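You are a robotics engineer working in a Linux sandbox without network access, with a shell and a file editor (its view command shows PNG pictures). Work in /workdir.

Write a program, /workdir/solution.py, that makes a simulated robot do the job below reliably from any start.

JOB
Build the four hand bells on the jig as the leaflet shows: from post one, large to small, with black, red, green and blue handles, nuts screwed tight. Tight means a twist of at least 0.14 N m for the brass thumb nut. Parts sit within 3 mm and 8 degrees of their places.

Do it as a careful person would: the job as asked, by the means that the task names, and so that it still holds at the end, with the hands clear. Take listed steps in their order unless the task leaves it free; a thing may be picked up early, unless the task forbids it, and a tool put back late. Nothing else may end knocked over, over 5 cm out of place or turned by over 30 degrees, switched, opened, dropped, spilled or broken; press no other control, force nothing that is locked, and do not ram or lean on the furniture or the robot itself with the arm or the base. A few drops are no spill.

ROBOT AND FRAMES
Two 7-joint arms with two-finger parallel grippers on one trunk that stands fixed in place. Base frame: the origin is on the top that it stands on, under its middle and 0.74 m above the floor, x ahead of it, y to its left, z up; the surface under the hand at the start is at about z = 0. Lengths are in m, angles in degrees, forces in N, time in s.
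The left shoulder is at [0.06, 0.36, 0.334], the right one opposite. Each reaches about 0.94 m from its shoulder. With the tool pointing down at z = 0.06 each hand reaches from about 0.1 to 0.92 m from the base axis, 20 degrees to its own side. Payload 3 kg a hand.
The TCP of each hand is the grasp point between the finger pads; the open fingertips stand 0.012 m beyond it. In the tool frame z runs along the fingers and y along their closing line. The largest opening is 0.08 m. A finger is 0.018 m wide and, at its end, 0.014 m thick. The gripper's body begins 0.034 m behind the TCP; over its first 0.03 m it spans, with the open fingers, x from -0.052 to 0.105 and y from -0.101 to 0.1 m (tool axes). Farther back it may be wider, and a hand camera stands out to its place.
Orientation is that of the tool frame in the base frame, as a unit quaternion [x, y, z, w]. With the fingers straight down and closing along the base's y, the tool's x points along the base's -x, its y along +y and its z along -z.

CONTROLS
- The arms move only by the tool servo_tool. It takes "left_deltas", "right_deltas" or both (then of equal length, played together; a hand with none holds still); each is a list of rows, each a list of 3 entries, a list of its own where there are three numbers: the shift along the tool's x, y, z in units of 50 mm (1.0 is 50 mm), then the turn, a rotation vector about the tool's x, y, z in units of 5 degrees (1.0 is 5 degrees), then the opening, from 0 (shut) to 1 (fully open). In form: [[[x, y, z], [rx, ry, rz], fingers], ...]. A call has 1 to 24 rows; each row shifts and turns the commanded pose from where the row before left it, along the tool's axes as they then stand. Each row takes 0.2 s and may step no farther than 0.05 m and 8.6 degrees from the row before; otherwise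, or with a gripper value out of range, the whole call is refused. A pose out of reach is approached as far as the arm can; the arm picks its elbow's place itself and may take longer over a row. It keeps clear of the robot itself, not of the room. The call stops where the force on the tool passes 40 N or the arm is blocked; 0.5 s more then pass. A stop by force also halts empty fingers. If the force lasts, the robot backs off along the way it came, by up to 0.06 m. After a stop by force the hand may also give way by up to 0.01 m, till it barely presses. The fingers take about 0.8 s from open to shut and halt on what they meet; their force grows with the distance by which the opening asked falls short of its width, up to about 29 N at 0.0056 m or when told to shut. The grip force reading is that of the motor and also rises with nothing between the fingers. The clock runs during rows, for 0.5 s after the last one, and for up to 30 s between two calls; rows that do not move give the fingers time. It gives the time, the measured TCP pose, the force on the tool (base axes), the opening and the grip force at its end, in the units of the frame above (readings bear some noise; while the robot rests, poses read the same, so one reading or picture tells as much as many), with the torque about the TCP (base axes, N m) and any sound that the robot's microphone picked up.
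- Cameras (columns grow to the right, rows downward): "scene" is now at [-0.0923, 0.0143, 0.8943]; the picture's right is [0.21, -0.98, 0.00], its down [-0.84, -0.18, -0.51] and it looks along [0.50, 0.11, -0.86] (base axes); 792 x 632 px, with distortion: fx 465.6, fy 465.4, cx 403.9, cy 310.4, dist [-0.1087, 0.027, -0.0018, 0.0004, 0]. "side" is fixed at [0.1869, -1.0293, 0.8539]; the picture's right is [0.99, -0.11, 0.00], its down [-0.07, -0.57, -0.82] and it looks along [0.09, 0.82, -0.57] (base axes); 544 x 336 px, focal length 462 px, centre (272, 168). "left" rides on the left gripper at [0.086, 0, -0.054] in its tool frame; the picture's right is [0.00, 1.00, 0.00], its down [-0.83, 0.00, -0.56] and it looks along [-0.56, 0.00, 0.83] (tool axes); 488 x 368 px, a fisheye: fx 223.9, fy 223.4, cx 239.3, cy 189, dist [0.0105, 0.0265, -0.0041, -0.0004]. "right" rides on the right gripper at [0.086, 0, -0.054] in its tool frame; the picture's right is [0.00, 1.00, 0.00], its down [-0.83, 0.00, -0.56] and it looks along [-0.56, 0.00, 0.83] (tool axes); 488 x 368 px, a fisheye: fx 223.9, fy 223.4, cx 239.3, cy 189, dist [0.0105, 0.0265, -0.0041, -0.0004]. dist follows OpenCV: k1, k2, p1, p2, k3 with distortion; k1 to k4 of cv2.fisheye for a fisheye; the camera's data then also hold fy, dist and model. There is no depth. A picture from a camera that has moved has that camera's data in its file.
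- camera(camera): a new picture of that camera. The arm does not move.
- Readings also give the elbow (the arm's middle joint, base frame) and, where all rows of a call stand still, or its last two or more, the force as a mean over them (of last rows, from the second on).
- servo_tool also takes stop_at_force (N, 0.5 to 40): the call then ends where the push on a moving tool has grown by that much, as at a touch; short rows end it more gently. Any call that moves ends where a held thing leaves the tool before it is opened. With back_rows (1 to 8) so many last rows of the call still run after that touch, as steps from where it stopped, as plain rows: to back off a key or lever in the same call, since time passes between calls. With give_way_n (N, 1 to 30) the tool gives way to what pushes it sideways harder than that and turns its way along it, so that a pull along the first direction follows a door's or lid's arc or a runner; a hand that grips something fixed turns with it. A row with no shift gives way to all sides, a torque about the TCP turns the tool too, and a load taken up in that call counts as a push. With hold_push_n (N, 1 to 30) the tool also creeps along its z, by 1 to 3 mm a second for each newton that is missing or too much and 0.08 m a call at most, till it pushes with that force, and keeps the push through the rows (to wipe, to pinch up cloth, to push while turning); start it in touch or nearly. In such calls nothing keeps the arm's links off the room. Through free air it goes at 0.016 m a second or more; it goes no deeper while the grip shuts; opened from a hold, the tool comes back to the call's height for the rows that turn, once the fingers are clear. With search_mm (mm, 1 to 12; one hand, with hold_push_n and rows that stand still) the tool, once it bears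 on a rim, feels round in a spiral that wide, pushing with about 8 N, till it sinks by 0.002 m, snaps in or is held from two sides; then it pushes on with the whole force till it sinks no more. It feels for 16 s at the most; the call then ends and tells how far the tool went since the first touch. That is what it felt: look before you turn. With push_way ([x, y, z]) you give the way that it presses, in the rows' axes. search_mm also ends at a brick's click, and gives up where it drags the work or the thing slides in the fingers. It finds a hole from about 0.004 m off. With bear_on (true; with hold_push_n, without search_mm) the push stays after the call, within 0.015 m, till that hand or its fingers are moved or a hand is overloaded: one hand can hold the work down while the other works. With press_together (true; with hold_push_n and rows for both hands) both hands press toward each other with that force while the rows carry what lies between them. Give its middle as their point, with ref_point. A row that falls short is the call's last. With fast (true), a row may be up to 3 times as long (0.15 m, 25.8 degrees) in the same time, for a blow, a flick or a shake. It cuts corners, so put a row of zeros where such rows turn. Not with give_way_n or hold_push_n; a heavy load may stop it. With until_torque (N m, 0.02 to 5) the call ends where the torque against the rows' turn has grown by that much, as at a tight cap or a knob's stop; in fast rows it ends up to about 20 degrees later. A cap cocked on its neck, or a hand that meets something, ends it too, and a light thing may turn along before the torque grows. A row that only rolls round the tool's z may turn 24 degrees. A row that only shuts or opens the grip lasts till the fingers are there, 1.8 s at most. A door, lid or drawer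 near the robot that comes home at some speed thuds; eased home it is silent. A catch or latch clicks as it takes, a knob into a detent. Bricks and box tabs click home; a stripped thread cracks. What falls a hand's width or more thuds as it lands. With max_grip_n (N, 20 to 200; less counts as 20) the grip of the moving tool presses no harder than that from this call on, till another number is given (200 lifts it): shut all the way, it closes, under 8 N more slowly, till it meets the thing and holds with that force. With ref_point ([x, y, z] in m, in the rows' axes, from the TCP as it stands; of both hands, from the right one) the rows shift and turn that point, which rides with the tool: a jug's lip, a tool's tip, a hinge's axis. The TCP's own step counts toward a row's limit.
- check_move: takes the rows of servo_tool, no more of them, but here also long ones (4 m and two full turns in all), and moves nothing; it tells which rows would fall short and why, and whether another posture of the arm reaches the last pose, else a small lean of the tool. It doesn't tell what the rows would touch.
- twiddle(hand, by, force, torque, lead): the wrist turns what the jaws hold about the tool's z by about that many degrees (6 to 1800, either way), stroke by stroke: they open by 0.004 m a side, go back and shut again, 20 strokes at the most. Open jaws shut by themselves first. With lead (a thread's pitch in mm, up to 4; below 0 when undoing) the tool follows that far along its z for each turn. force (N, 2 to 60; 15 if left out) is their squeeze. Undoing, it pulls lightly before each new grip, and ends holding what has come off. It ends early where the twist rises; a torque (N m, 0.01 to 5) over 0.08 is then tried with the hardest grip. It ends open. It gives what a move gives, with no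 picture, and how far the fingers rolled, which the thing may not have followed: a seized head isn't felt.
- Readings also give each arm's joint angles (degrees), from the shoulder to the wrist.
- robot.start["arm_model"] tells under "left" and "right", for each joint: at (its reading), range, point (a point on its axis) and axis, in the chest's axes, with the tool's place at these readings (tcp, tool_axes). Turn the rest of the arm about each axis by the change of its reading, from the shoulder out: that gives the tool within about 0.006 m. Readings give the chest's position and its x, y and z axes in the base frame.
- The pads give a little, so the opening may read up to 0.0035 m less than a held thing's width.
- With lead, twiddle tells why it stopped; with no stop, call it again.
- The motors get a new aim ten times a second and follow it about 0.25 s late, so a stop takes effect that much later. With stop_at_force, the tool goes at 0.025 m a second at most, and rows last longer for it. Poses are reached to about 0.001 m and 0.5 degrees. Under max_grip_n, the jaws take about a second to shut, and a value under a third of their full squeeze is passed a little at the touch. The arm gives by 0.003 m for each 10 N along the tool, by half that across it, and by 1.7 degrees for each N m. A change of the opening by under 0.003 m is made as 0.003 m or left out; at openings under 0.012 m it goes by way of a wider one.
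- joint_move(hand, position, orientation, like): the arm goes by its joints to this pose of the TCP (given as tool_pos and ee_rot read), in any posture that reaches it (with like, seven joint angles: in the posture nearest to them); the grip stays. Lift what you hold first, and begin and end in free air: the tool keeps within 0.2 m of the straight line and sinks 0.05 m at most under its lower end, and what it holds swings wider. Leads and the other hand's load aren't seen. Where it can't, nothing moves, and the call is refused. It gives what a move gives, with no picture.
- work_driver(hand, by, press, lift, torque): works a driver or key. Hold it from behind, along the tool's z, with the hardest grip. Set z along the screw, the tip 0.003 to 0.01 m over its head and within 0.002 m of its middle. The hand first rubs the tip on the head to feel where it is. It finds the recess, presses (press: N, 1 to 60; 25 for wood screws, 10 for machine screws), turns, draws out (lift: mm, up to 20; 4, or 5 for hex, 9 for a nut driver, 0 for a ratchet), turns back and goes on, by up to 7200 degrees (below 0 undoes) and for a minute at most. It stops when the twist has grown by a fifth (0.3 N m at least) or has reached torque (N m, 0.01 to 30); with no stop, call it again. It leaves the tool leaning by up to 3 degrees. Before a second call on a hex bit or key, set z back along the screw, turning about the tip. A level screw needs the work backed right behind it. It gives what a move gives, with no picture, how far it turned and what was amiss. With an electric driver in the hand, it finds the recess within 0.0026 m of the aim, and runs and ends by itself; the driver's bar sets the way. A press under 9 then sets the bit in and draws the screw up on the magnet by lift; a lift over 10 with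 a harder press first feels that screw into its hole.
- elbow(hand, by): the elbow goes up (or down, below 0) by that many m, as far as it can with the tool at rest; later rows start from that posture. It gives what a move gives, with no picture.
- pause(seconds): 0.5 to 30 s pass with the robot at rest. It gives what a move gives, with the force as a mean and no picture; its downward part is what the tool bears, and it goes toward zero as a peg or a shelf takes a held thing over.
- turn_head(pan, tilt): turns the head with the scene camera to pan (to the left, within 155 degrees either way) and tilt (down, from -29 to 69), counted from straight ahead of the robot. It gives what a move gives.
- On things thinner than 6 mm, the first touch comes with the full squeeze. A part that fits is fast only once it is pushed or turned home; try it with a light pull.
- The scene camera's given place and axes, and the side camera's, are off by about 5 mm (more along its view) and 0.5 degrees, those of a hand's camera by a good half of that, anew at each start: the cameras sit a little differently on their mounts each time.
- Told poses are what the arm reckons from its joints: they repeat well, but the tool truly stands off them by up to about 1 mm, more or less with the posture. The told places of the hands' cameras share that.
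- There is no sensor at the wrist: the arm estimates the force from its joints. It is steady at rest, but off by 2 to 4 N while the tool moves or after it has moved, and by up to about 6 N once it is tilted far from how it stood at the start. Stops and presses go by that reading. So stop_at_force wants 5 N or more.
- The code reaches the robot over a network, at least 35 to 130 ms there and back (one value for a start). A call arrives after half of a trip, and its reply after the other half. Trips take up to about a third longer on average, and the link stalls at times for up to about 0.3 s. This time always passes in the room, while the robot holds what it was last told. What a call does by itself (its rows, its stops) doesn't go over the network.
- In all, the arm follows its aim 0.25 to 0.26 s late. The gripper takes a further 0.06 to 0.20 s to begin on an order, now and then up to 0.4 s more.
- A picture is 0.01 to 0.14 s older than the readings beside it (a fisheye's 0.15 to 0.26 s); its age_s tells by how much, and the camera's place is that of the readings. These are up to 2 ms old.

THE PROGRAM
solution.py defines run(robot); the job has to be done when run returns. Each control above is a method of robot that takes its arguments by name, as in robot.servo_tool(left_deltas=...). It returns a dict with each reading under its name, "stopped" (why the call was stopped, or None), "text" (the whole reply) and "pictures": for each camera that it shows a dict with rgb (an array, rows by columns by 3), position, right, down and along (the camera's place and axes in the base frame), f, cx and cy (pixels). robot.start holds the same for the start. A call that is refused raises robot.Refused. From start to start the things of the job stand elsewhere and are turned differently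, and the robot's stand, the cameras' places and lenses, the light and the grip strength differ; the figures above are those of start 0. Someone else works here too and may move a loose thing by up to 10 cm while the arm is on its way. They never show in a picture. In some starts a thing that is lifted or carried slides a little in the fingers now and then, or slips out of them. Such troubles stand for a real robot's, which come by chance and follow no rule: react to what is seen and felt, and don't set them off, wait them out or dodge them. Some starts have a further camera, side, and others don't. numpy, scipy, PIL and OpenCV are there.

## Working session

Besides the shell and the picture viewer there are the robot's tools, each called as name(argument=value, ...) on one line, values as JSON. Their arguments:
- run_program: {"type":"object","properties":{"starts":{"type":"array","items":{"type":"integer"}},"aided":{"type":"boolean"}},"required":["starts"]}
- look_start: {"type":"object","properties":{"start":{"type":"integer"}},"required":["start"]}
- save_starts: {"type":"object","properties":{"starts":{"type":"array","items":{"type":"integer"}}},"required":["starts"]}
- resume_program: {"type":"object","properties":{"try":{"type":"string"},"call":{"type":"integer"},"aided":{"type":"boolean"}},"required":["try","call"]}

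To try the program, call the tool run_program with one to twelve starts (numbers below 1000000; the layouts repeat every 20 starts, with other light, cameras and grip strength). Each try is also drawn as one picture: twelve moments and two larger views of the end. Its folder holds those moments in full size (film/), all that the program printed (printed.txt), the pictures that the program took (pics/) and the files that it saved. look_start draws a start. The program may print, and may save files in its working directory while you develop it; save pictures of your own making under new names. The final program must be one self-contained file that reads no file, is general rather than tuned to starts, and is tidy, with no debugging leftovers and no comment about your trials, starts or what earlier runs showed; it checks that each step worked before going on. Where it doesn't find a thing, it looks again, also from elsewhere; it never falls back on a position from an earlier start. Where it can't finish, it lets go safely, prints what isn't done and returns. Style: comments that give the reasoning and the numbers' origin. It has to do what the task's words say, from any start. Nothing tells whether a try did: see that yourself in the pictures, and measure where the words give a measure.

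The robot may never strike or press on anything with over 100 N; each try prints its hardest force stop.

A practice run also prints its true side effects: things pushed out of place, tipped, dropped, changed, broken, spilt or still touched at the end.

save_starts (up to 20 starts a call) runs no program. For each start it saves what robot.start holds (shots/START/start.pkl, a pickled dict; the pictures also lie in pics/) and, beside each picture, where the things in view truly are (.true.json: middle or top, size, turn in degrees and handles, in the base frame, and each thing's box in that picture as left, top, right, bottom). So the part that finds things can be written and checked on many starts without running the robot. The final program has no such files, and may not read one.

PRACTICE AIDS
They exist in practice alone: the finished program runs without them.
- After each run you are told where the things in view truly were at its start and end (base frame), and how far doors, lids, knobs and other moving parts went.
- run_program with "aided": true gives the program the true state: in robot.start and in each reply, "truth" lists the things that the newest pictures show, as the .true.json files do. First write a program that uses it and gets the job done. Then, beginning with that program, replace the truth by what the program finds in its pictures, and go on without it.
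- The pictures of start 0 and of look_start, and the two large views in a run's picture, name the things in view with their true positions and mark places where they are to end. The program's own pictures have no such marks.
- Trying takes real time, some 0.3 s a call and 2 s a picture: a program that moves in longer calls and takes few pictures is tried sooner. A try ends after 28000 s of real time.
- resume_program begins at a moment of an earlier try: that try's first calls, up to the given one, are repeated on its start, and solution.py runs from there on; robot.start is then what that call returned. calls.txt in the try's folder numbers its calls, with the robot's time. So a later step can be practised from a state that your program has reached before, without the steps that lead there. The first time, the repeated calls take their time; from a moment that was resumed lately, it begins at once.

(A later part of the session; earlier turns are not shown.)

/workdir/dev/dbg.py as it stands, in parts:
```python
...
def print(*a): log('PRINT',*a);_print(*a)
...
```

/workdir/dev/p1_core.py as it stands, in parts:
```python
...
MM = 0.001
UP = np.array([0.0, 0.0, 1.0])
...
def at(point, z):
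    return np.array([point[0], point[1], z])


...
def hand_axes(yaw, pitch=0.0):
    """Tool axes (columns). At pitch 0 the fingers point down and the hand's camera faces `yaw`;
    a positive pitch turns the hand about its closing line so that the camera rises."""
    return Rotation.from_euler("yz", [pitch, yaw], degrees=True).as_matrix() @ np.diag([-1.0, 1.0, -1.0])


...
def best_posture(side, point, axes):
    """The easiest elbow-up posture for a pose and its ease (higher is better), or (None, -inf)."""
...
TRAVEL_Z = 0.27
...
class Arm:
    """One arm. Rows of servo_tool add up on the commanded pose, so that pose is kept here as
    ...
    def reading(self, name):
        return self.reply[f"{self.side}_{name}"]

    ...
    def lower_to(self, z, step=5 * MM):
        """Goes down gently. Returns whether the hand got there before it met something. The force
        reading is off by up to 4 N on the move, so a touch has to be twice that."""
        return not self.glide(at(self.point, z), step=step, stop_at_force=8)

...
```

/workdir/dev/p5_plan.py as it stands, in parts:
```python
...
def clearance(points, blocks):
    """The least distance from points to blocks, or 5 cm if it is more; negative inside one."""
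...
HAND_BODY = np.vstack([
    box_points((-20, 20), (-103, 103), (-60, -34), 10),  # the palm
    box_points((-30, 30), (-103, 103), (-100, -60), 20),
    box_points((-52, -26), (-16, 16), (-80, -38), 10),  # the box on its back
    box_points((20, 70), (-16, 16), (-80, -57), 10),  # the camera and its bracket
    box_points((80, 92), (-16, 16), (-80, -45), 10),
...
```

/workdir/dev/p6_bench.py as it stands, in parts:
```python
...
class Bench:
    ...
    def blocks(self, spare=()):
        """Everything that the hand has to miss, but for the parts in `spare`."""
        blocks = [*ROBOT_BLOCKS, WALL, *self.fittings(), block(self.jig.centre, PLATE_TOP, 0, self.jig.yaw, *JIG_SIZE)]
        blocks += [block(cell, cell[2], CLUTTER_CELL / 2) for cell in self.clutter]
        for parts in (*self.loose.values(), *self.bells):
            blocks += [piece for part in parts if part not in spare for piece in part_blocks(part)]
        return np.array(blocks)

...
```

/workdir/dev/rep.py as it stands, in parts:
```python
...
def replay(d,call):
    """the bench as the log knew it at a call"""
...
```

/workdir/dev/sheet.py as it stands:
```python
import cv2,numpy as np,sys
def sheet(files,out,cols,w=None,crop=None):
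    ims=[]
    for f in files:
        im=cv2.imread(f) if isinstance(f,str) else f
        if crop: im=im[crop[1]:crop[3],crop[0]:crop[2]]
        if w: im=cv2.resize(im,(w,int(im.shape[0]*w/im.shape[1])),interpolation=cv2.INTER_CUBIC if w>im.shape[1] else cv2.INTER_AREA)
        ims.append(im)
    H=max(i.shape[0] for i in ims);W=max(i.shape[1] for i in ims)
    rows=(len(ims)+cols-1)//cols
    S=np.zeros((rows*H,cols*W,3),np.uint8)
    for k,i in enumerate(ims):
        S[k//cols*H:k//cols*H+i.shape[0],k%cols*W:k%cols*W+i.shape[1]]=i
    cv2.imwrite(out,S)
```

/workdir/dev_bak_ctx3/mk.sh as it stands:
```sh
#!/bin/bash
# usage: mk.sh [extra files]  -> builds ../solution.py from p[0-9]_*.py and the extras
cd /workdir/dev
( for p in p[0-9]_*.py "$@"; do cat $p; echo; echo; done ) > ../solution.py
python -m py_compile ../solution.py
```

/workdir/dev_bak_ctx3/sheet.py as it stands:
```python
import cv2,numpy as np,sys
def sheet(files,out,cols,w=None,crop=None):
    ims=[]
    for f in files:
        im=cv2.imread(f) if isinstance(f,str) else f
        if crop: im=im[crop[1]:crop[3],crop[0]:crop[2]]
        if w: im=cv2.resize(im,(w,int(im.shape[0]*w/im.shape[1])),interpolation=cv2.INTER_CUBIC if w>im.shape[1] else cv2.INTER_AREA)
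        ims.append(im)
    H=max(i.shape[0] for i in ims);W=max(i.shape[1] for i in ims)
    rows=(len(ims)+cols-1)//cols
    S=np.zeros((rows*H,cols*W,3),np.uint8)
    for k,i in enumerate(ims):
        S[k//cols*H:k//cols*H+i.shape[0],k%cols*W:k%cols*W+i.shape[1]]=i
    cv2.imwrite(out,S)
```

```bash
cd /workdir/dev; cat p8_right.py; cat lg.sh lg2.sh mk.sh dbg.py rep.py mkres.py; ls /workdir /workdir/*/ | head -120
```

```text
# ---------------------------------------------------- parts that lie, lean or are hemmed in

PAD_REACH = 7 * MM  # the pads end 9.4 mm beyond the TCP, and have to pass a round part's widest line


def righting(held):
    """The hand's pitch that brings a held part most nearly upright, and the tilt that remains. The pitch
    is limited by where the hand's camera or its back meets the floor; a rod's shank must also face the camera."""
    limits = (-62, -45) if held.shape is FALLEN_ROD else (-45, 60) if grip_height(held.shape) > 0.03 else (-30, 45)
    pitch = np.clip(math.degrees(math.atan2(held.axis[0], -held.axis[2])), *limits)
    return pitch, held.carried(np.zeros(3), hand_axes(0, pitch)).tilt


def safe_tilt(shape):
    """A part let go at this tilt falls back on its base: two thirds of the angle at which it would tip.
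    The slender handle gets less, and a rod has to go straight into a holder."""
    if shape is FALLEN_ROD:
        return 2
    return 6 if shape in HANDLES else 2 / 3 * math.degrees(math.atan2(shape.profile[0, 1], 0.45 * shape.height))


def lying_holds(part):
    """Yields the ways to close on a part that does not stand: the hand's yaw, the point between the
    fingers, how far (mm) that is from the usual place, the span that they have to straddle, and the
    sine of their skew. Fingers that close askew mostly turn a part till it lies along their pads."""
    shape, surface, usual = part.shape, part.surface(), grip_height(part.shape)
    rod = shape is FALLEN_ROD
    for turn, off_mark in product(range(0, 360, 15), (0, -10, -19, 10, 20, 30) if rod else (0,)):
        yaw = bearing(part.axis) + turn
        across = heading(yaw + 90)
        skew = abs(part.axis @ across)
        height = usual + off_mark * MM if rod else np.interp(skew, (0.2, 1), (usual, shape.height / 2))
        centre = part.base + height * part.axis
        between = (surface - centre)[abs((surface - centre) @ heading(yaw)) < FINGER_HALF_WIDTH + 1 * MM] @ across
        yield yaw, centre + (between.min() + between.max()) / 2 * across, off_mark, np.ptp(between), skew


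def lying_grips(part, floor, side):
    """Yields an arm's grips on a part that does not stand. Those from which it can be stood up have the most merit."""
    shape = part.shape
    thickness = 2 * shape.radius_at(grip_height(shape))
    for yaw, centre, off_mark, span, skew in lying_holds(part):
        square = skew < 0.2
        width = thickness if square else min(thickness, shape.height)
        for pitch, extra in product((45, 35, 25, 12, 0, -12, -22, -30) if square else (0, 20, 40, -20), (0, 5, 10)):
            # The hand draws back along its fingers till they clear the floor, or (by some extra mm) a rim as well.
            axes, too_low = hand_axes(yaw, pitch), max(0, floor + FLOOR_GAP + finger_drop(pitch) - centre[2])
            back = too_low / math.cos(math.radians(pitch)) + extra * MM
            if extra and back > PAD_REACH:
                continue
            point = centre - back * axes[:, 2]
            tilt = righting(pinched(part.seen_from(point, axes)))[1]
            rights = square and tilt <= safe_tilt(shape) and off_mark > -15
            # A grip across the part or from end to end is surer than one in between.
            awkward = 4 * back / MM + abs(pitch) + 20 * skew + 120 * skew * math.sqrt(max(0, 1 - skew ** 2))
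            merit = (200 - 2 * tilt - 100 * skew - 8 * extra if rights else -awkward) - abs(off_mark)
            for play, shift in ((12, 0), (7, 0), (20, 0), (8, 3), (8, -3)):
                if span + play * MM <= FULL_OPENING:
                    yield Grip(side, point + shift * MM * heading(yaw), yaw, pitch, width, span + play * MM,
                               merit - abs(play - 12) - 3 * abs(shift), rights)


def pushes(part, floor, way):
    """Yields poses of the shut fingers just behind a part, as low as the floor or a rim lets them."""
    surface, ahead, itself = part.surface(), unit(way), np.array(part_blocks(part))
    crest = surface[:, 2].max()
    lows = [low + FLOOR_GAP for low in (floor, RIM_TOP, PLATE_TOP) if low + 7 * MM < crest]
    for side, turn, pitch, low in product(SHOULDER, range(0, 360, 90), (0, 15, 30, 45, -15), lows):
        axes = hand_axes(bearing(way) + turn, pitch)
        point = at(part.middle - FINGERTIP * axes[:, 2], low + finger_drop(pitch))
        fingers = point + finger_points(0, 0) @ axes.T
        point -= ((fingers[fingers[:, 2] < crest] @ ahead).max() - (surface @ ahead).min() + 3 * MM) * ahead
        if clearance(point + HAND_BODY @ axes.T, itself) > 4 * MM:
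            # Side by side, the two fingers make a broader face than the back of one.
            merit = -8 * low / MM - abs(pitch) - 10 * (turn % 180 > 0)
            yield Grip(side, point, bearing(way) + turn, pitch, 0, 0, merit)


def presses(part):
    """Yields poses of the shut fingers on a part's top."""
    surface = part.surface()
    crest = surface[surface[:, 2] > surface[:, 2].max() - 0.3 * MM].mean(0)
    for side, yaw, pitch in product(SHOULDER, range(0, 360, 15), (0, 15, 30)):
        # Pitched fingers press with the edge of their tips.
        point = crest - hand_axes(yaw, pitch) @ [-FINGER_HALF_WIDTH * (pitch > 0), 0, FINGERTIP]
        for shift, turn in [(0, 0), *product((3, 6), (90, 270) if pitch else range(0, 360, 90))]:
            yield Grip(side, point + shift * MM * heading(yaw + turn), yaw, pitch, 0, 0, -2 * pitch - 3 * shift)


class Righter(Fitter):
    """Gets parts to where they stand free."""

    def lying_grip(self, part, spare=(), must_right=False):
        """The best grip on a part that does not stand: if there is room, one from which it can be stood up."""
        # Only the nearer arm reaches the rods' holders.
        sides = [nearer_side(self.trays["felt"].centre)] if part.shape is FALLEN_ROD else SHOULDER
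        options = [self.rated(grip) for side in sides for grip in lying_grips(part, self.floor_under(part.middle), side)
                   if grip.rights or not must_right]
        itself = np.array(part_blocks(part))

        def passes(grip):
            hand = np.vstack([HAND_BODY, finger_points(grip.opening, grip.opening)])
            return clearance(grip.point + hand @ grip.axes.T, itself) > 1.5 * MM

        return best_of(options, self.blocks([part, *spare]), passes)

    def stand_up(self, part, grip):
        """Turns a lying part upright, or first lays it where there is room for that."""
        into_holder = part.shape is FALLEN_ROD and grip.rights
        if into_holder:
            self.sight_holders()
        self.take(grip.side).go(grip.point + 0.07 * UP, grip.axes)
        self.close_on(part, grip)
        if into_holder and (pose := self.holder_pose(range(0, 360, 15))):
            self.rehouse(pose)
        else:
            self.set_down()

    def free_spots(self, blocks):
        """Some places on the floor for the held part, each with its merit."""
        shape, shoulder = self.held.shape, SHOULDER[self.grip.side]
        home = self.trays[tray_of(shape)].centre

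        def merit(spot):
            room = min(clearance(spot[None], blocks) - shape.radius, 0.035) + elbow_room(spot, blocks)
            # An arm works most freely from 0.4 to 0.7 from its shoulder.
            return 2000 * (room - 0.1 * apart(spot, home) - 0.3 * max(0, abs(apart(spot, shoulder) - 0.55) - 0.15))

        spots = []
        for spot in sorted(level_grid(home, 0.36, 0.015).reshape(-1, 3), key=merit, reverse=True):
            if self.on_table(spot) and self.is_open(spot) and all(apart(spot, other) > 0.025 for other in spots):
                spots.append(at(spot, self.floor_under(spot)))
        return [(spot, merit(spot)) for spot in spots[:24]]

    def set_down(self, keep_free=()):
        """Puts the held part on a free spot: upright if the hand can turn it so far, else lying with
        its top away from the arm, which is how it is stood up most easily."""
        grip, held, shape = self.grip, self.held, self.held.shape
        arm, blocks = self.arms[grip.side], np.vstack([self.blocks(), *keep_free])
        tilts = {pitch: held.carried(np.zeros(3), hand_axes(0, pitch)).tilt for pitch in range(-50, 66, 5)}
        upright = [pitch for pitch in tilts if tilts[pitch] <= safe_tilt(shape) and shape is not FALLEN_ROD]
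        at_rest = 90 + math.degrees(shape.dip)
        flat = min(range(-45, 46, 5), key=lambda pitch: abs(tilts[pitch] - at_rest) + 0.1 * abs(pitch))
        options = []
        for (spot, merit), yaw, pitch in product(self.free_spots(blocks), range(0, 360, 20), [flat, *upright]):
            part = held.carried(np.zeros(3), hand_axes(yaw, pitch))
            off_line = abs(wrap(bearing(part.axis) - bearing(spot - SHOULDER[grip.side])))
            lift = max(-part.hoops()[..., 2].min(), finger_drop(pitch) + 0.5 * MM) + 0.5 * MM
            options.append(replace(grip, point=spot + lift * UP - at(part.middle, 0), yaw=yaw, pitch=pitch,
                                   opening=grip.width + PLAY,
                                   merit=merit + (300 - 3 * part.tilt if pitch in upright else -off_line)))

        def leads_on(pose):
            part = held.carried(pose.point, pose.axes)
            return (clearance(part.hoops().reshape(-1, 3), blocks) > 3 * MM
                    and (pose.pitch in upright or self.lying_grip(part, must_right=True)))

        pose = best_of(map(self.rated, options), blocks, leads_on)
        log("set_down", pose, held.carried(pose.point, pose.axes) if pose else None)
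        if pose is None:
            raise Trouble(f"there is no room to put the {shape.name} down")
        with noting_failure(self.failed_grips, pose):
            arm.go(pose.point + 0.05 * UP, pose.axes)
        self.check_hold()
        arm.lower_to(pose.point[2], step=3 * MM)
        self.let_go()
        self.note(held.carried(pose.point, pose.axes))
        arm.move(arm.point + 0.06 * UP)

    def sight_holders(self):
        """Corrects the place of the rods' holders from a near view."""
        tray = self.trays["felt"]
        middle = tray.point(HOLDERS[0][0], 0, HOLDER_TOP)
        for view in self.views_of(middle, 0.18, [(bearing(middle - SHOULDER[nearer_side(middle)]), 0)]):
            self.trays["felt"] = refit_frame([view], tray, holders_outline, 4.5 * MM)[0]

    def holder_pose(self, yaws):
        """The hand's best pose for the held rod standing in an empty holder; None if there is none."""
        pitch = righting(self.held)[0]
        tops = [self.trays["felt"].point(*place, HOLDER_TOP) for place in HOLDERS]
        empty = [top for top in tops if all(apart(top, other.base) > 0.01 for other in self.loose["felt"])]
        options = [replace(self.grip, point=top - SHANK_LENGTH * UP - hand_axes(yaw, pitch) @ self.held.base,
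                           yaw=yaw, pitch=pitch, merit=0.0) for top, yaw in product(empty, yaws)]
        return best_of(map(self.rated, options), self.blocks())

    def rehouse(self, pose):
        """Puts the held rod back into a holder, from which it can be taken like the others."""
        arm = self.arms[pose.side]
        arm.go(at(pose.point, 0.2), pose.axes)
        self.check_hold()
        expected = self.held.carried(arm.reached, pose.axes).base
        base, yaw = fit_shank(arm.look(), expected)
        log("shank", pose, base - expected, yaw)
        self.held = self.held.moved(pose.axes.T @ (base - expected))
        pose = self.holder_pose(pose.yaw + self.trays["felt"].yaw - yaw + np.arange(0, 360, 90))
        log("pose", pose)
        if pose is None:
            raise Trouble("the hand finds no room over the holders")
        with noting_failure(self.failed_grips, pose):
            arm.go(pose.point + 0.06 * UP, pose.axes)
            self.feel_on(pose, pose.point + SHANK_LENGTH * UP)
        arm.rise()

    def ways_out(self, part):
        """The level shifts that bring a part into more room without meeting anything, the best first."""
        blocks = self.blocks([part])
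        footprint = part.hoops().reshape(-1, 3) * [1, 1, 0] + (self.floor_under(part.middle) + 2 * MM) * UP
        now, gains = min(0, clearance(footprint, blocks)), []
        for length, yaw in product((0.02, 0.03, 0.04), range(0, 360, 15)):
            way = length * heading(yaw)
            rooms = [clearance(footprint + share * way, blocks) for share in np.linspace(0.1, 1, 10)]
            if min(rooms) > now - 0.5 * MM and rooms[-1] > now and self.on_table(part.middle + way):
                gains.append((way, rooms[-1] + elbow_room(part.middle + way, blocks)))
        return [way for way, _ in sorted(gains, key=score_of, reverse=True)]

    def nudge(self, part):
        """Slides a part that no grip gets at toward more room: pushed from the side if the fingertips
        can get low enough there, else pressed on from above. Returns whether they can get at it."""
        blocks, ways = self.blocks([part]), self.ways_out(part)
        for pressing, way in [*product([False], ways), *product([True], ways[:3])]:
            poses = presses(part) if pressing else pushes(part, self.floor_under(part.middle), way)
            start = best_of(map(self.rated, poses), blocks, lambda pose: all(
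                best_of([replace(pose, point=pose.point + share * way)], blocks) for share in (0.35, 0.7, 1)))
            if start:
                break
        else:
            return False
        log("nudge", part, way, pressing, start)
        arm = self.take(start.side)
        arm.opening = 0
        self.failed_grips.append(start)  # if another nudge is needed here, this one was no good
        arm.go(start.point + 0.06 * UP, start.axes)
        touched = not arm.lower_to(start.point[2] - 4 * MM * pressing, step=3 * MM)
        if touched != pressing:
            raise Trouble(f"the fingertips did not come down by the {part.shape.name} as planned")
        # The parts weigh under a newton, so either force is ample and still gentle.
        arm.shove(way, **({"hold_push_n": 5} if pressing else {"stop_at_force": 12}))
        log("nudged", arm.reached - start.point, arm.reading("ft_force"))
        self.forget(part)
        self.note(part.moved(way))
        arm.shove(0.02 * UP)
        return True

    def grip_on(self, part, index, spare=()):
        return self.standing_grip(part, index, spare) if part.upright else self.lying_grip(part, spare)

    def take_up(self, part, grip):
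        """Picks a standing part up, or stands a lying one up. A failure counts against part and grip."""
        with noting_failure(self.failed_parts, part), noting_failure(self.failed_grips, grip):
            (self.pick_standing if part.upright else self.stand_up)(part, grip)

    def make_room(self, part, index):
        """Moves a cup or handle away that keeps the hand from a part. Returns whether there was one."""
        near = sorted((other for parts in self.loose.values() for other in parts
                       if other is not part and other.upright and other.shape in CUPS + HANDLES
                       and apart(other.middle, part.middle) < 0.16),
                      key=lambda other: apart(other.middle, part.middle))
        if not near or not self.grip_on(part, index, near):
            return False
        for other in sorted(near, key=lambda other: not self.grip_on(part, index, [other])):
            if grip := self.standing_grip(other):
                log("make_room", other, grip)
                self.take_up(other, grip)
                self.set_down([block(part.middle, 0.03, 0.11)])  # out of the palm's way, which reaches 0.103
                return True
        return False
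#!/bin/bash
# usage: lg.sh rundir -> the notable lines of its log
f=/workdir/runs/$1/log.txt
grep -a "PRINT\|HARD\|REFUSED\|SOUND\| None$\|nudge\|make_room\|peck [1-9]\|cpu" $f | cut -c1-${2:-150}
grep -a STOP $f | grep -av "touch\|torque asked" | cut -c1-130
grep -a -B1 "STOP twiddle" $f | grep -a "twiddle [0-9]" | cut -c1-60 | tr '\n' ';'; echo
#!/bin/bash
grep -av "STOP.*touch\|stock\|tray\|socket\|calibrate\|mounts\|recognise\|hover\| aim \|SOUND\| down \| pose <\|sighted . *$" /workdir/runs/$1/log.txt | sed 's/\.[0-9]\([,)]\)/\1/g; s/; trying again//' | cut -c1-${2:-140}
#!/bin/bash
# usage: mk.sh [extra files]  -> builds ../solution.py from p[0-9]_*.py and the extras; with none, the log lines are stripped
cd /workdir/dev
python - "$@" <<'P'
import sys,glob,re
text="\n\n\n".join(open(f).read().strip("\n") for f in sorted(glob.glob('p[0-9]_*.py'))+sys.argv[1:])+"\n"
if len(sys.argv)==1:
    text=re.sub(r'(?m)^ *log\(.*\n','',text)
    # section rules of one width
    text=re.sub(r'(?m)^# -{5,} (.*)$',lambda m:"# "+"-"*(117-len(m[1]))+" "+m[1],text)
open('../solution.py','w').write(text)
P
python -m py_compile ../solution.py
# ---- development only
import json as _json
_LOG=[]
def _f(x):
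    if isinstance(x,Part): return f"{x.shape.name}@{_f(x.base)}"+("" if x.axis[2]>0.999 else f"ax{bearing(x.axis):.0f}/{math.degrees(math.acos(x.axis[2])):.0f}")
    if isinstance(x,Grip): return f"<{x.side[0]} {_f(x.point)} y{x.yaw:.0f} p{x.pitch:.0f} o{(x.opening-x.width)*1e3:.0f} m{x.merit:.0f}>"
    if isinstance(x,np.ndarray): return "("+",".join(f"{v*1e3:.1f}" for v in x.ravel())+")"
    if isinstance(x,(float,np.floating)): return f"{x:.4f}"
    return str(x)
_N=[0,0];_CAP=[1900]
def log(*a):
    with open('log.txt','a') as f: f.write(f"c{_N[0]} p{_N[1]} "+" ".join(_f(x) for x in a)+"\n")
class _Spy:
    def __init__(s,r): s.r=r;s.start=r.start;s.Refused=r.Refused
    def __getattr__(s,n):
        def f(**k):
            if _N[0]>_CAP[0]: raise SystemExit('call cap')
            try: out=getattr(s.r,n)(**k);_N[0]+=1
            except s.Refused as e: log('REFUSED',n,np.array(k.get('position',[0.])),str(e)[:90]);raise
            if n=='camera':_N[1]+=1
            hp=out.get('hardest press of base, trunk or arm so far')
            if hp and hp!=_LOG[-1:] and [hp]!=_LOG[-1:]: _LOG.append(hp);log('HARD',n,hp,k.get('position'));_print('HARD PRESS',hp)
            if out.get('stopped'): log('STOP',n,out['stopped'][:110].replace('the force on the tool changed by as much as was asked; the commanded pose now','touch')[:70])
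            if 'sound' in out.get('text','').lower() or 'heard' in out.get('text','').lower(): log('SOUND',[l for l in out['text'].split('\n') if 'sound' in l.lower() or 'heard' in l.lower()])
            if n=='camera' and out.get('truth'):
                with open('truth.jsonl','a') as g: g.write(_json.dumps([_N[1],out['truth']])+'\n')
            return out
        return f
_print=print
def print(*a): log('PRINT',*a);_print(*a)
_cal=Bench.calibrate
def _cal2(self,c):
    _cal(self,c);log('mounts',_json.dumps({s:a.mount.tolist() for s,a in self.arms.items()}))
Bench.calibrate=_cal2
_st=Bench.stock
def _st2(self,c,*a):
    _st(self,c,*a);log('stock',self.trays[c].centre,round(self.trays[c].yaw,1),*self.loose[c])
Bench.stock=_st2
_rj=Bench.read_jig
def _rj2(self):
    _rj(self);log('jig',self.jig.centre,self.jig.yaw)
Bench.read_jig=_rj2
_run=run
def run(robot):
    t=time.process_time()
    try:_run(_Spy(robot))
    except SystemExit: _print('CALL CAP')
    finally: log('cpu',time.process_time()-t)
from aims import *
import pickle
class FakeRobot:
    class Refused(Exception): pass
    def __init__(s): s.start=pickle.load(open(glob.glob('/workdir/shots/*/start.pkl')[0],'rb'))
ALLSH={s.name:s for s in [ROD,*CUPS,FERRULE,*HANDLES,NUT]}
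def parse_parts(txt):
    out=[]
    for m in re.finditer(r'([a-z][a-z ]*?)@\((.*?)\)(?:ax(-?\d+)/(\d+))?',txt):
        sh=ALLSH[m[1].strip()]
        ax=UP if m[3] is None else math.sin(math.radians(int(m[4])))*heading(int(m[3]))+math.cos(math.radians(int(m[4])))*UP
        out.append(Part(FALLEN_ROD if sh is ROD and m[3] else sh,vec(m[2]),ax))
    return out
def replay(d,call):
    """the bench as the log knew it at a call"""
    b=Builder(FakeRobot())
    v=view(d,1);mid=np.array([0.35,0.1,0])
    b.jig=find_frame(v,'jig',JIG_SIZE,PLATE_TOP,mid,0.6)
    b.trays={c:find_frame(v,c,s,TRAY_FLOOR,mid,0.6) for c,(s,_) in TRAYS.items()}
    b.clutter=find_clutter(v,[b.jig,*b.trays.values()])
    for s,m in mounts(d).items(): b.arms[s].mount=m
    for l in open(f'/workdir/runs/{d}/log.txt'):
        if int(l.split()[0][1:])>call: break
        if m:=re.match(r'c\d+ p\d+ jig \((.*?)\) (-?[\d.]+)',l): b.jig=Frame(vec(m[1]),float(m[2]),*JIG_SIZE)
        if m:=re.match(r'c\d+ p\d+ stock \((.*?)\) (-?[\d.]+)(.*)',l):
            c=min(b.trays,key=lambda c:apart(b.trays[c].centre,vec(m[1])))
            b.trays[c]=Frame(vec(m[1]),float(m[2]),*TRAYS[c][0]);b.loose[c]=parse_parts(m[3])
        if m:=re.match(r'c\d+ p\d+ recognise (.*)',l):
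            p=parse_parts(m[1])[1]
            for i in range(4):
                if apart(p.base,post_top(b.jig,i))<0.012 and p.base[2]>0.02 and len(b.bells[i])<5 and p.shape is LEAFLET[len(b.bells[i])][i]: b.bells[i].append(p)
    return b
"""usage: mkres.py run call [ntight] -> builds solution.py to go on from there"""
from rep import *
import sys,subprocess
d,call=sys.argv[1],int(sys.argv[2])
b=replay(d,call)
fr=lambda f:[f.centre.round(5).tolist(),float(f.yaw),f.length,f.width]
nt=sum(1 for l in open(f'/workdir/runs/{d}/log.txt') if 'STOP twiddle' in l and int(l.split()[0][1:])<=call)
am=b.robot.start['arm_model']
S=dict(jig=fr(b.jig),trays={c:fr(t) for c,t in b.trays.items()},clutter=b.clutter.round(4).tolist(),bells=[[(p.shape.name,p.base.round(5).tolist()) for p in bell] for bell in b.bells],
  tight=[i<nt for i in range(4)],mounts={s:a.mount.tolist() for s,a in b.arms.items()},arm_model=am)
open('state.py','w').write('_STATE='+repr(S)+'\n')
subprocess.run(['./mk.sh','dbg.py','state.py','res.py',*sys.argv[3:]])
sys.stdout.write(f"{[len(x) for x in b.bells]} {S['tight']}\n")
/workdir:
__pycache__
dev
dev_bak_ctx3
pics
runs
shots
solution.py
start0

/workdir/__pycache__/:
solution.cpython-313.pyc

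/workdir/dev/:
a.png
aims.py
b.png
base0.py
base1.py
bm.py
cam.py
dbg.py
dbg2.py
drop.py
e1.py
e2.py
e3.py
ed.py
exp.sh
frames.pkl
kin.py
last_dev.py
lay.py
lg.sh
lg2.sh
lib.py
lint.py
mc.py
mk.sh
mkres.py
o1.txt
o2.txt
old
p1_core.py
p2_fit.py
p3_shapes.py
p4_see.py
p5_plan.py
p6_bench.py
p7_fit.py
p8_right.py
p9_job.py
rep.py
res.py
sheet.py
show.py
state.py
survey_body.py
t.py
t2.py
t3.py
x.py

/workdir/dev_bak_ctx3/:
a.png
b.png
base0.py
base1.py
cam.py
dbg.py
exp.sh
frames.pkl
kin.py
lib.py
mk.sh
old
p1_core.py
p2_fit.py
p3_shapes.py
p4_see.py
p5_plan.py
p6_bench.py
p7_job.py
sheet.py
show.py
survey_body.py
t.py
t2.py
t3.py
x.py

/workdir/pics/:

/workdir/runs/:
002_start0
003_start12
004_start12
005_start0
006_start0
007_start0
008_start0
009_start0
010_start0
011_start0
011_start13
012_start0
012_start12
012_start13
012_start16
012_start3
012_start7
012_start8
013_start0
014_start0
015_start0
016_start0
017_start0
017_start16
```

```bash
cd /workdir/dev; ls /workdir/runs | tail -20; grep -a "^c6[4-9][0-9] \|^c99[0-9] \|^c100[0-9] " /workdir/runs/035_start25/log.txt | cut -c1-260
```

```text
027_start0
028_start0
029_start13
029_start14
029_start7
030_start14
031_start14
032_start13
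032_start14
032_start7
033_start7
034_start21
034_start22
034_start33
034_start34
035_start23
035_start24
035_start25
035_start26
035_start28
c644 p99 tray 0.5984
c644 p99 stock (325.5,-121.0,0.0) 0.2000 nut@(289.4,-49.0,16.4)ax118/90 nut@(358.4,-268.3,10.4)ax174/90 nut@(380.9,-213.0,16.3)ax92/90
c644 p99 sighted 0 nut@(289.4,-49.0,16.4)ax118/90 nut@(358.4,-268.3,10.4)ax174/90 nut@(380.9,-213.0,16.3)ax92/90
c656 p102 closely 3 nut@(289.4,-49.0,16.4)ax118/90 nut@(289.4,-48.5,16.4)ax118/90 0.6073
c656 p102 chosen nut@(289.4,-48.5,16.4)ax118/90 <r (286.2,-42.6,22.5) y118 p35 o8 m211>
c662 p102 STOP servo_tool stopped in row 2 (right hand): the force on the tool passed its limit 
c662 p102 PRINT Setback: the right arm was stopped: stopped in row 2 (right hand): the force on the tool passed its limit at 49 N (the readings are from after the stop); the commanded pose is now the measured one
c671 p104 tray 0.5899
c671 p104 stock (325.5,-121.0,0.0) 0.2000 nut@(289.4,-49.0,16.4)ax118/90 nut@(380.9,-212.5,16.3)ax92/90 nut@(358.4,-268.3,10.4)ax174/90
c671 p104 sighted 0 nut@(289.4,-49.0,16.4)ax118/90 nut@(380.9,-212.5,16.3)ax92/90 nut@(358.4,-268.3,10.4)ax174/90
c684 p107 closely 3 nut@(380.9,-212.5,16.3)ax92/90 nut@(380.5,-212.0,16.4)ax90/90 0.5838
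c684 p107 chosen nut@(380.5,-212.0,16.4)ax90/90 <r (380.5,-199.5,19.5) y180 p0 o11 m52>
c692 p107 gap nut@(380.5,-212.0,16.4)ax90/90 0.0246 <r (380.5,-199.5,19.5) y180 p0 o11 m52>
c693 p107 set_down <r (355.4,-121.0,20.3) y120 p0 o12 m165> nut@(344.7,-127.2,16.9)ax30/90
c992 p149 closely 3 nut@(288.9,-49.0,16.4)ax118/90 nut@(289.4,-48.5,16.4)ax118/90 0.6078
c992 p149 chosen nut@(289.4,-48.5,16.4)ax118/90 <r (286.2,-42.6,22.5) y118 p35 o8 m31>
c998 p149 STOP servo_tool stopped in row 2 (right hand): the force on the tool passed its limit 
c998 p149 PRINT Setback: the right arm was stopped: stopped in row 2 (right hand): the force on the tool passed its limit at 40 N (the readings are from after the stop); the commanded pose is now the measured one
c1007 p151 tray 0.6025
c1007 p151 stock (325.0,-121.0,0.0) 0.2000 nut@(288.9,-49.0,16.4)ax118/90
c1007 p151 sighted 0 nut@(288.9,-49.0,16.4)ax118/90
```

```bash
cd /workdir/dev; cat show.py; grep -a "cannot reach" -B4 /workdir/runs/035_start28/log.txt | cut -c1-220
```

```text
import sys,glob
from lib import *
def pics(d): return sorted(glob.glob(f'/workdir/runs/{d}/pics/*.png'),key=lambda f:(int(f.split('/')[-1].split('_')[0]),f))
def nth(d,n):
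    P=[f for f in pics(d) if not f.split('/')[-1].startswith('000_')]
    return P[n-1]
def mounts(d):
    l=[l for l in open(f'/workdir/runs/{d}/log.txt') if ' mounts ' in l][-1]
    return {k:np.array(v) for k,v in json.loads(l.split('mounts ')[1]).items()}
def view(d,n):
    f=nth(d,n);side=f[:-4].split('_')[-1]
    return View(pic(f),mounts(d).get(side,np.zeros(6)))
def crop(v,c,r=70,k=3,outline=None):
    im=cv2.resize(bgr(v.rgb),None,fx=k,fy=k,interpolation=cv2.INTER_CUBIC)
    if outline is not None:
        for u in v.pixels(outline[0]): cv2.circle(im,tuple(((u+.5)*k-.5).round().astype(int)),1,(0,0,255),-1)
    u=(v.pixels(np.array(c,float))*k).astype(int);im=cv2.copyMakeBorder(im,r*k,r*k,r*k,r*k,0)
    return im[u[1]:u[1]+2*r*k,u[0]:u[0]+2*r*k]
if __name__=='__main__':
    ims=[]
    for n in sys.argv[2:]:
        im=cv2.imread(nth(sys.argv[1],int(n)));cv2.putText(im,n,(5,20),0,0.7,(0,255,255),2);ims.append(im)
    sheet(ims,'a.png',3,488)
c863 p126 aim 2 (223.0,135.1,147.0) (1.2,-2.0,0.0) 0.5199
c867 p126 peck 0 0 0 (0.2,0.7,-5.6) 0.0200
c867 p126 down (1.4,-1.3,-0.1)
c871 p127 recognise nut@(223.0,135.1,141.5) nut@(224.0,133.2,141.5) 0.6963 0.9149
c871 p127 PRINT Setback: the right arm cannot reach [0.224 0.133 0.222]
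c872 p127 PRINT Setback: the right arm cannot reach [0.224 0.133 0.222]
c872 p127 PRINT Setback: the right arm cannot reach [0.224 0.133 0.222]
c872 p127 PRINT Setback: the right arm cannot reach [0.224 0.133 0.222]
```

```bash
cd /workdir/dev; sed -n '660,666p' /workdir/runs/035_start25/calls.txt | cut -c1-400; ls /workdir/runs/035_start25 /workdir/runs/035_start25/film; python show.py 035_start25 98 99 100 101 102 103
```

```text
660 1116.9 s servo_tool
661 1117.7 s servo_tool
662 1118.8 s servo_tool
663 1120.7 s servo_tool
664 1122.3 s joint_move
665 1123.8 s joint_move
666 1125.3 s servo_tool
/workdir/runs/035_start25:
calls.txt
film
film.png
log.txt
pics
printed.txt
solution.py
truth.jsonl

/workdir/runs/035_start25/film:
00_0s.png
01_47s.png
02_116s.png
03_191s.png
04_294s.png
05_454s.png
06_700s.png
07_872s.png
08_1146s.png
09_1488s.png
10_1944s.png
11_2386s.png
```

View /workdir/dev/a.png

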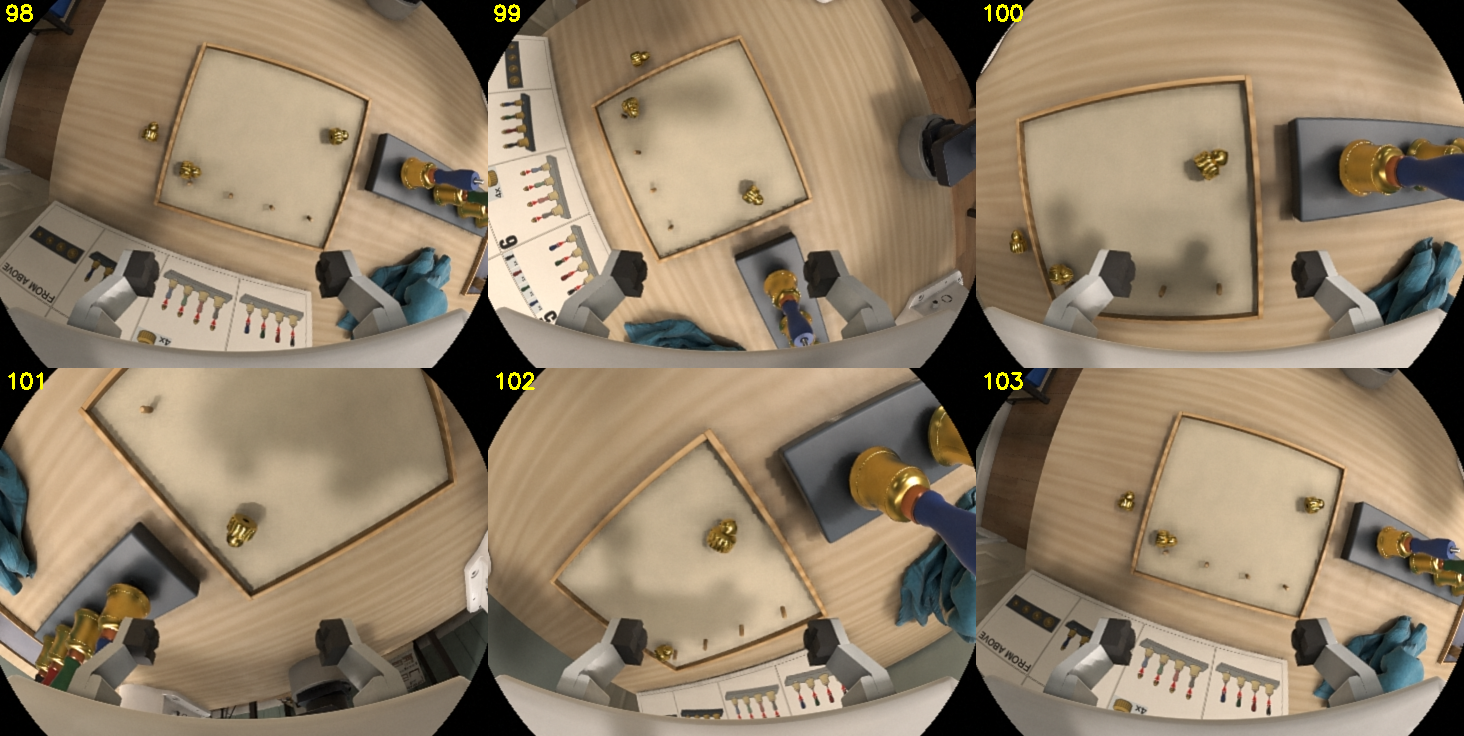

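```bash
cd /workdir/dev; cat > x.py <<'E'
from rep import *
b=replay('035_start25',660)
print([[ (p.shape.name,(p.base*1e3).round()) for p in bell][-1] for bell in b.bells], b.jig.centre,b.jig.yaw)
ax=hand_axes(118,35);pt=np.array([.2862,-.0426,.0225])
bl=b.blocks(b.loose['card'])
for dz in (0,0.02,0.04,0.06):
    body=pt+dz*UP+HAND_BODY@ax.T
    c=[clearance(p[None],bl) for p in body]
    i=int(np.argmin(c));print(dz,min(c),HAND_BODY[i],body[i])
q,e=best_posture('right',pt,ax);print(q,e)
print(best_posture('right',at(pt,TRAVEL_Z),ax))
E
python x.py
cat > probe.py <<'E'
def run(robot):
    arm=Arm(robot,"right")
    print(arm.point, arm.reading("joint angles"), arm.reading("elbow"))
    arm.lower_to(0.03,step=3*MM)
    print(arm.reply["text"])
    robot.turn_head(pan=0,tilt=69)
    robot.camera(camera="scene")
    robot.camera(camera="right")
E
./mk.sh probe.py
```

```text
[('nut', array([295., 309., 142.])), ('red handle', array([295., 231.,  85.])), ('green handle', array([296., 153.,  85.])), ('blue handle', array([295.,  75.,  85.]))] [0.29 0.19 0.  ] -89.8
0 0.004645898936837584 [-0.05 -0.02 -0.04] [0.27 0.02 0.02]
0.02 0.00803779675282934 [-0.03 -0.07 -0.1 ] [0.31 0.06 0.11]
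0.04 0.00803779675282934 [-0.03 -0.07 -0.1 ] [0.31 0.06 0.13]
0.06 0.010207911338367792 [-0.03 -0.07 -0.1 ] [0.31 0.06 0.15]
[ 68.17  24.73  -4.89 139.66 -38.5   44.48 -20.  ] 34.92872585811018
(array([ 69.91,  -9.67,  -3.05, 139.06, -27.86,  76.16, -38.  ]), np.float64(36.451290551030375))
```

resume_program(try="035_start25", call=661, aided=true)

```text
start 25: the program ran to its end; ended at 1122 s after 4 calls; force stops 0; side effects: hand rod0 is still touched; hand handle3 is still touched; picture: runs/036_start25/film.png
truly, at the start (base frame, m): hand bell jig middle [0.295, 0.19, 0.035], turned -90.0 degrees; clapper rod middle [0.426, 0.579, 0.078], turned -88.0 degrees; bell cup middle [0.351, 0.453, 0.031], turned 92.0 degrees; copper ferrule middle [0.328, -0.057, 0.011], turned 126.0 degrees; black bell handle middle [0.395, -0.148, 0.032], turned 90.0 degrees; clapper rod middle [0.428, 0.529, 0.078], turned -88.0 degrees; bell cup middle [0.257, 0.545, 0.029], turned 92.0 degrees; copper ferrule middle [0.325, -0.096, 0.011], turned 90.0 degrees; red bell handle middle [0.421, -0.201, 0.032], turned 95.0 degrees; clapper rod middle [0.43, 0.479, 0.078], turned -88.0 degrees; bell cup middle [0.36, 0.545, 0.027], turned 108.0 degrees; copper ferrule middle [0.356, -0.144, 0.011], turned 111.0 degrees; green bell handle middle [0.207, -0.247, 0.026], turned -80.0 degrees; clapper rod middle [0.432, 0.429, 0.078], turned -88.0 degrees; bell cup middle [0.25, 0.42, 0.025], turned 125.0 degrees; copper ferrule middle [0.28, -0.153, 0.011], turned 37.0 degrees
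truly, at the end (base frame, m): hand bell jig middle [0.295, 0.19, 0.035], turned -90.0 degrees; clapper rod middle [0.294, 0.073, 0.102], turned -90.0 degrees; bell cup middle [0.295, 0.308, 0.05], turned 150.0 degrees; copper ferrule middle [0.294, 0.229, 0.08], turned 66.0 degrees; black bell handle middle [0.296, 0.307, 0.111], turned -173.0 degrees; clapper rod middle [0.295, 0.151, 0.102], turned -90.0 degrees; bell cup middle [0.295, 0.23, 0.053], turned -1.0 degrees; copper ferrule middle [0.296, 0.152, 0.08], turned 180.0 degrees; red bell handle middle [0.294, 0.229, 0.111], turned 133.0 degrees; clapper rod middle [0.295, 0.229, 0.102], turned -2.0 degrees; bell cup middle [0.295, 0.151, 0.055], turned -117.0 degrees; copper ferrule middle [0.294, 0.307, 0.08], turned -42.0 degrees; green bell handle middle [0.296, 0.152, 0.111], turned -127.0 degrees; clapper rod middle [0.295, 0.307, 0.102], turned -5.0 degrees; bell cup middle [0.294, 0.073, 0.057], turned -89.0 degrees; copper ferrule middle [0.295, 0.073, 0.08], turned -127.0 degrees
[ 0.2862 -0.043   0.0927] [66.9, 13.1, -2.7, 142.5, -34.8, 52.6, -25.5] [0.123, -0.2222, 0.623]
t: 1120.6
left_tool_pos: [-0.1932, 0.9038, 0.2707]
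left_ee_rot: [0.843, -0.538, 0.001, 0.001]
left_ft_force: [1.2, 1.2, 0.2]
left_torque: [0.08, 0.38, -0.07]
left_finger_gap: 0.0458
left_grasp_force: 0.0
left_joint angles: [-114.7, 12.4, -0.3, 111.8, 0.1, 56.0, -0.1]
left_elbow: [-0.0021, 0.495, 0.6252]
right_tool_pos: [0.2864, -0.0418, 0.0646]
right_ee_rot: [0.817, -0.495, 0.255, 0.151]
right_ft_force: [0.8, -1.8, -1.7]
right_torque: [0.19, -0.03, -0.17]
right_finger_gap: 0.0292
right_grasp_force: 0.1
right_joint angles: [66.5, 17.5, -3.0, 141.8, -36.6, 48.6, -22.7]
right_elbow: [0.1329, -0.2031, 0.6109]
right joints allow a turn about the tool's z of: [180.0, -190.0]
chest position: [-0.0001, -0.0001, 0.334]
chest axes: [[1.0, 0.0, 0.0], [0.0, 1.0, 0.0], [0.0, 0.0, 1.0]]
head pan, tilt: [10.0, 66.1]
stopped in row 12 (right hand): the force on the tool changed by as much as was asked; the commanded pose now lies on the row's line, as far along as the tool got
```

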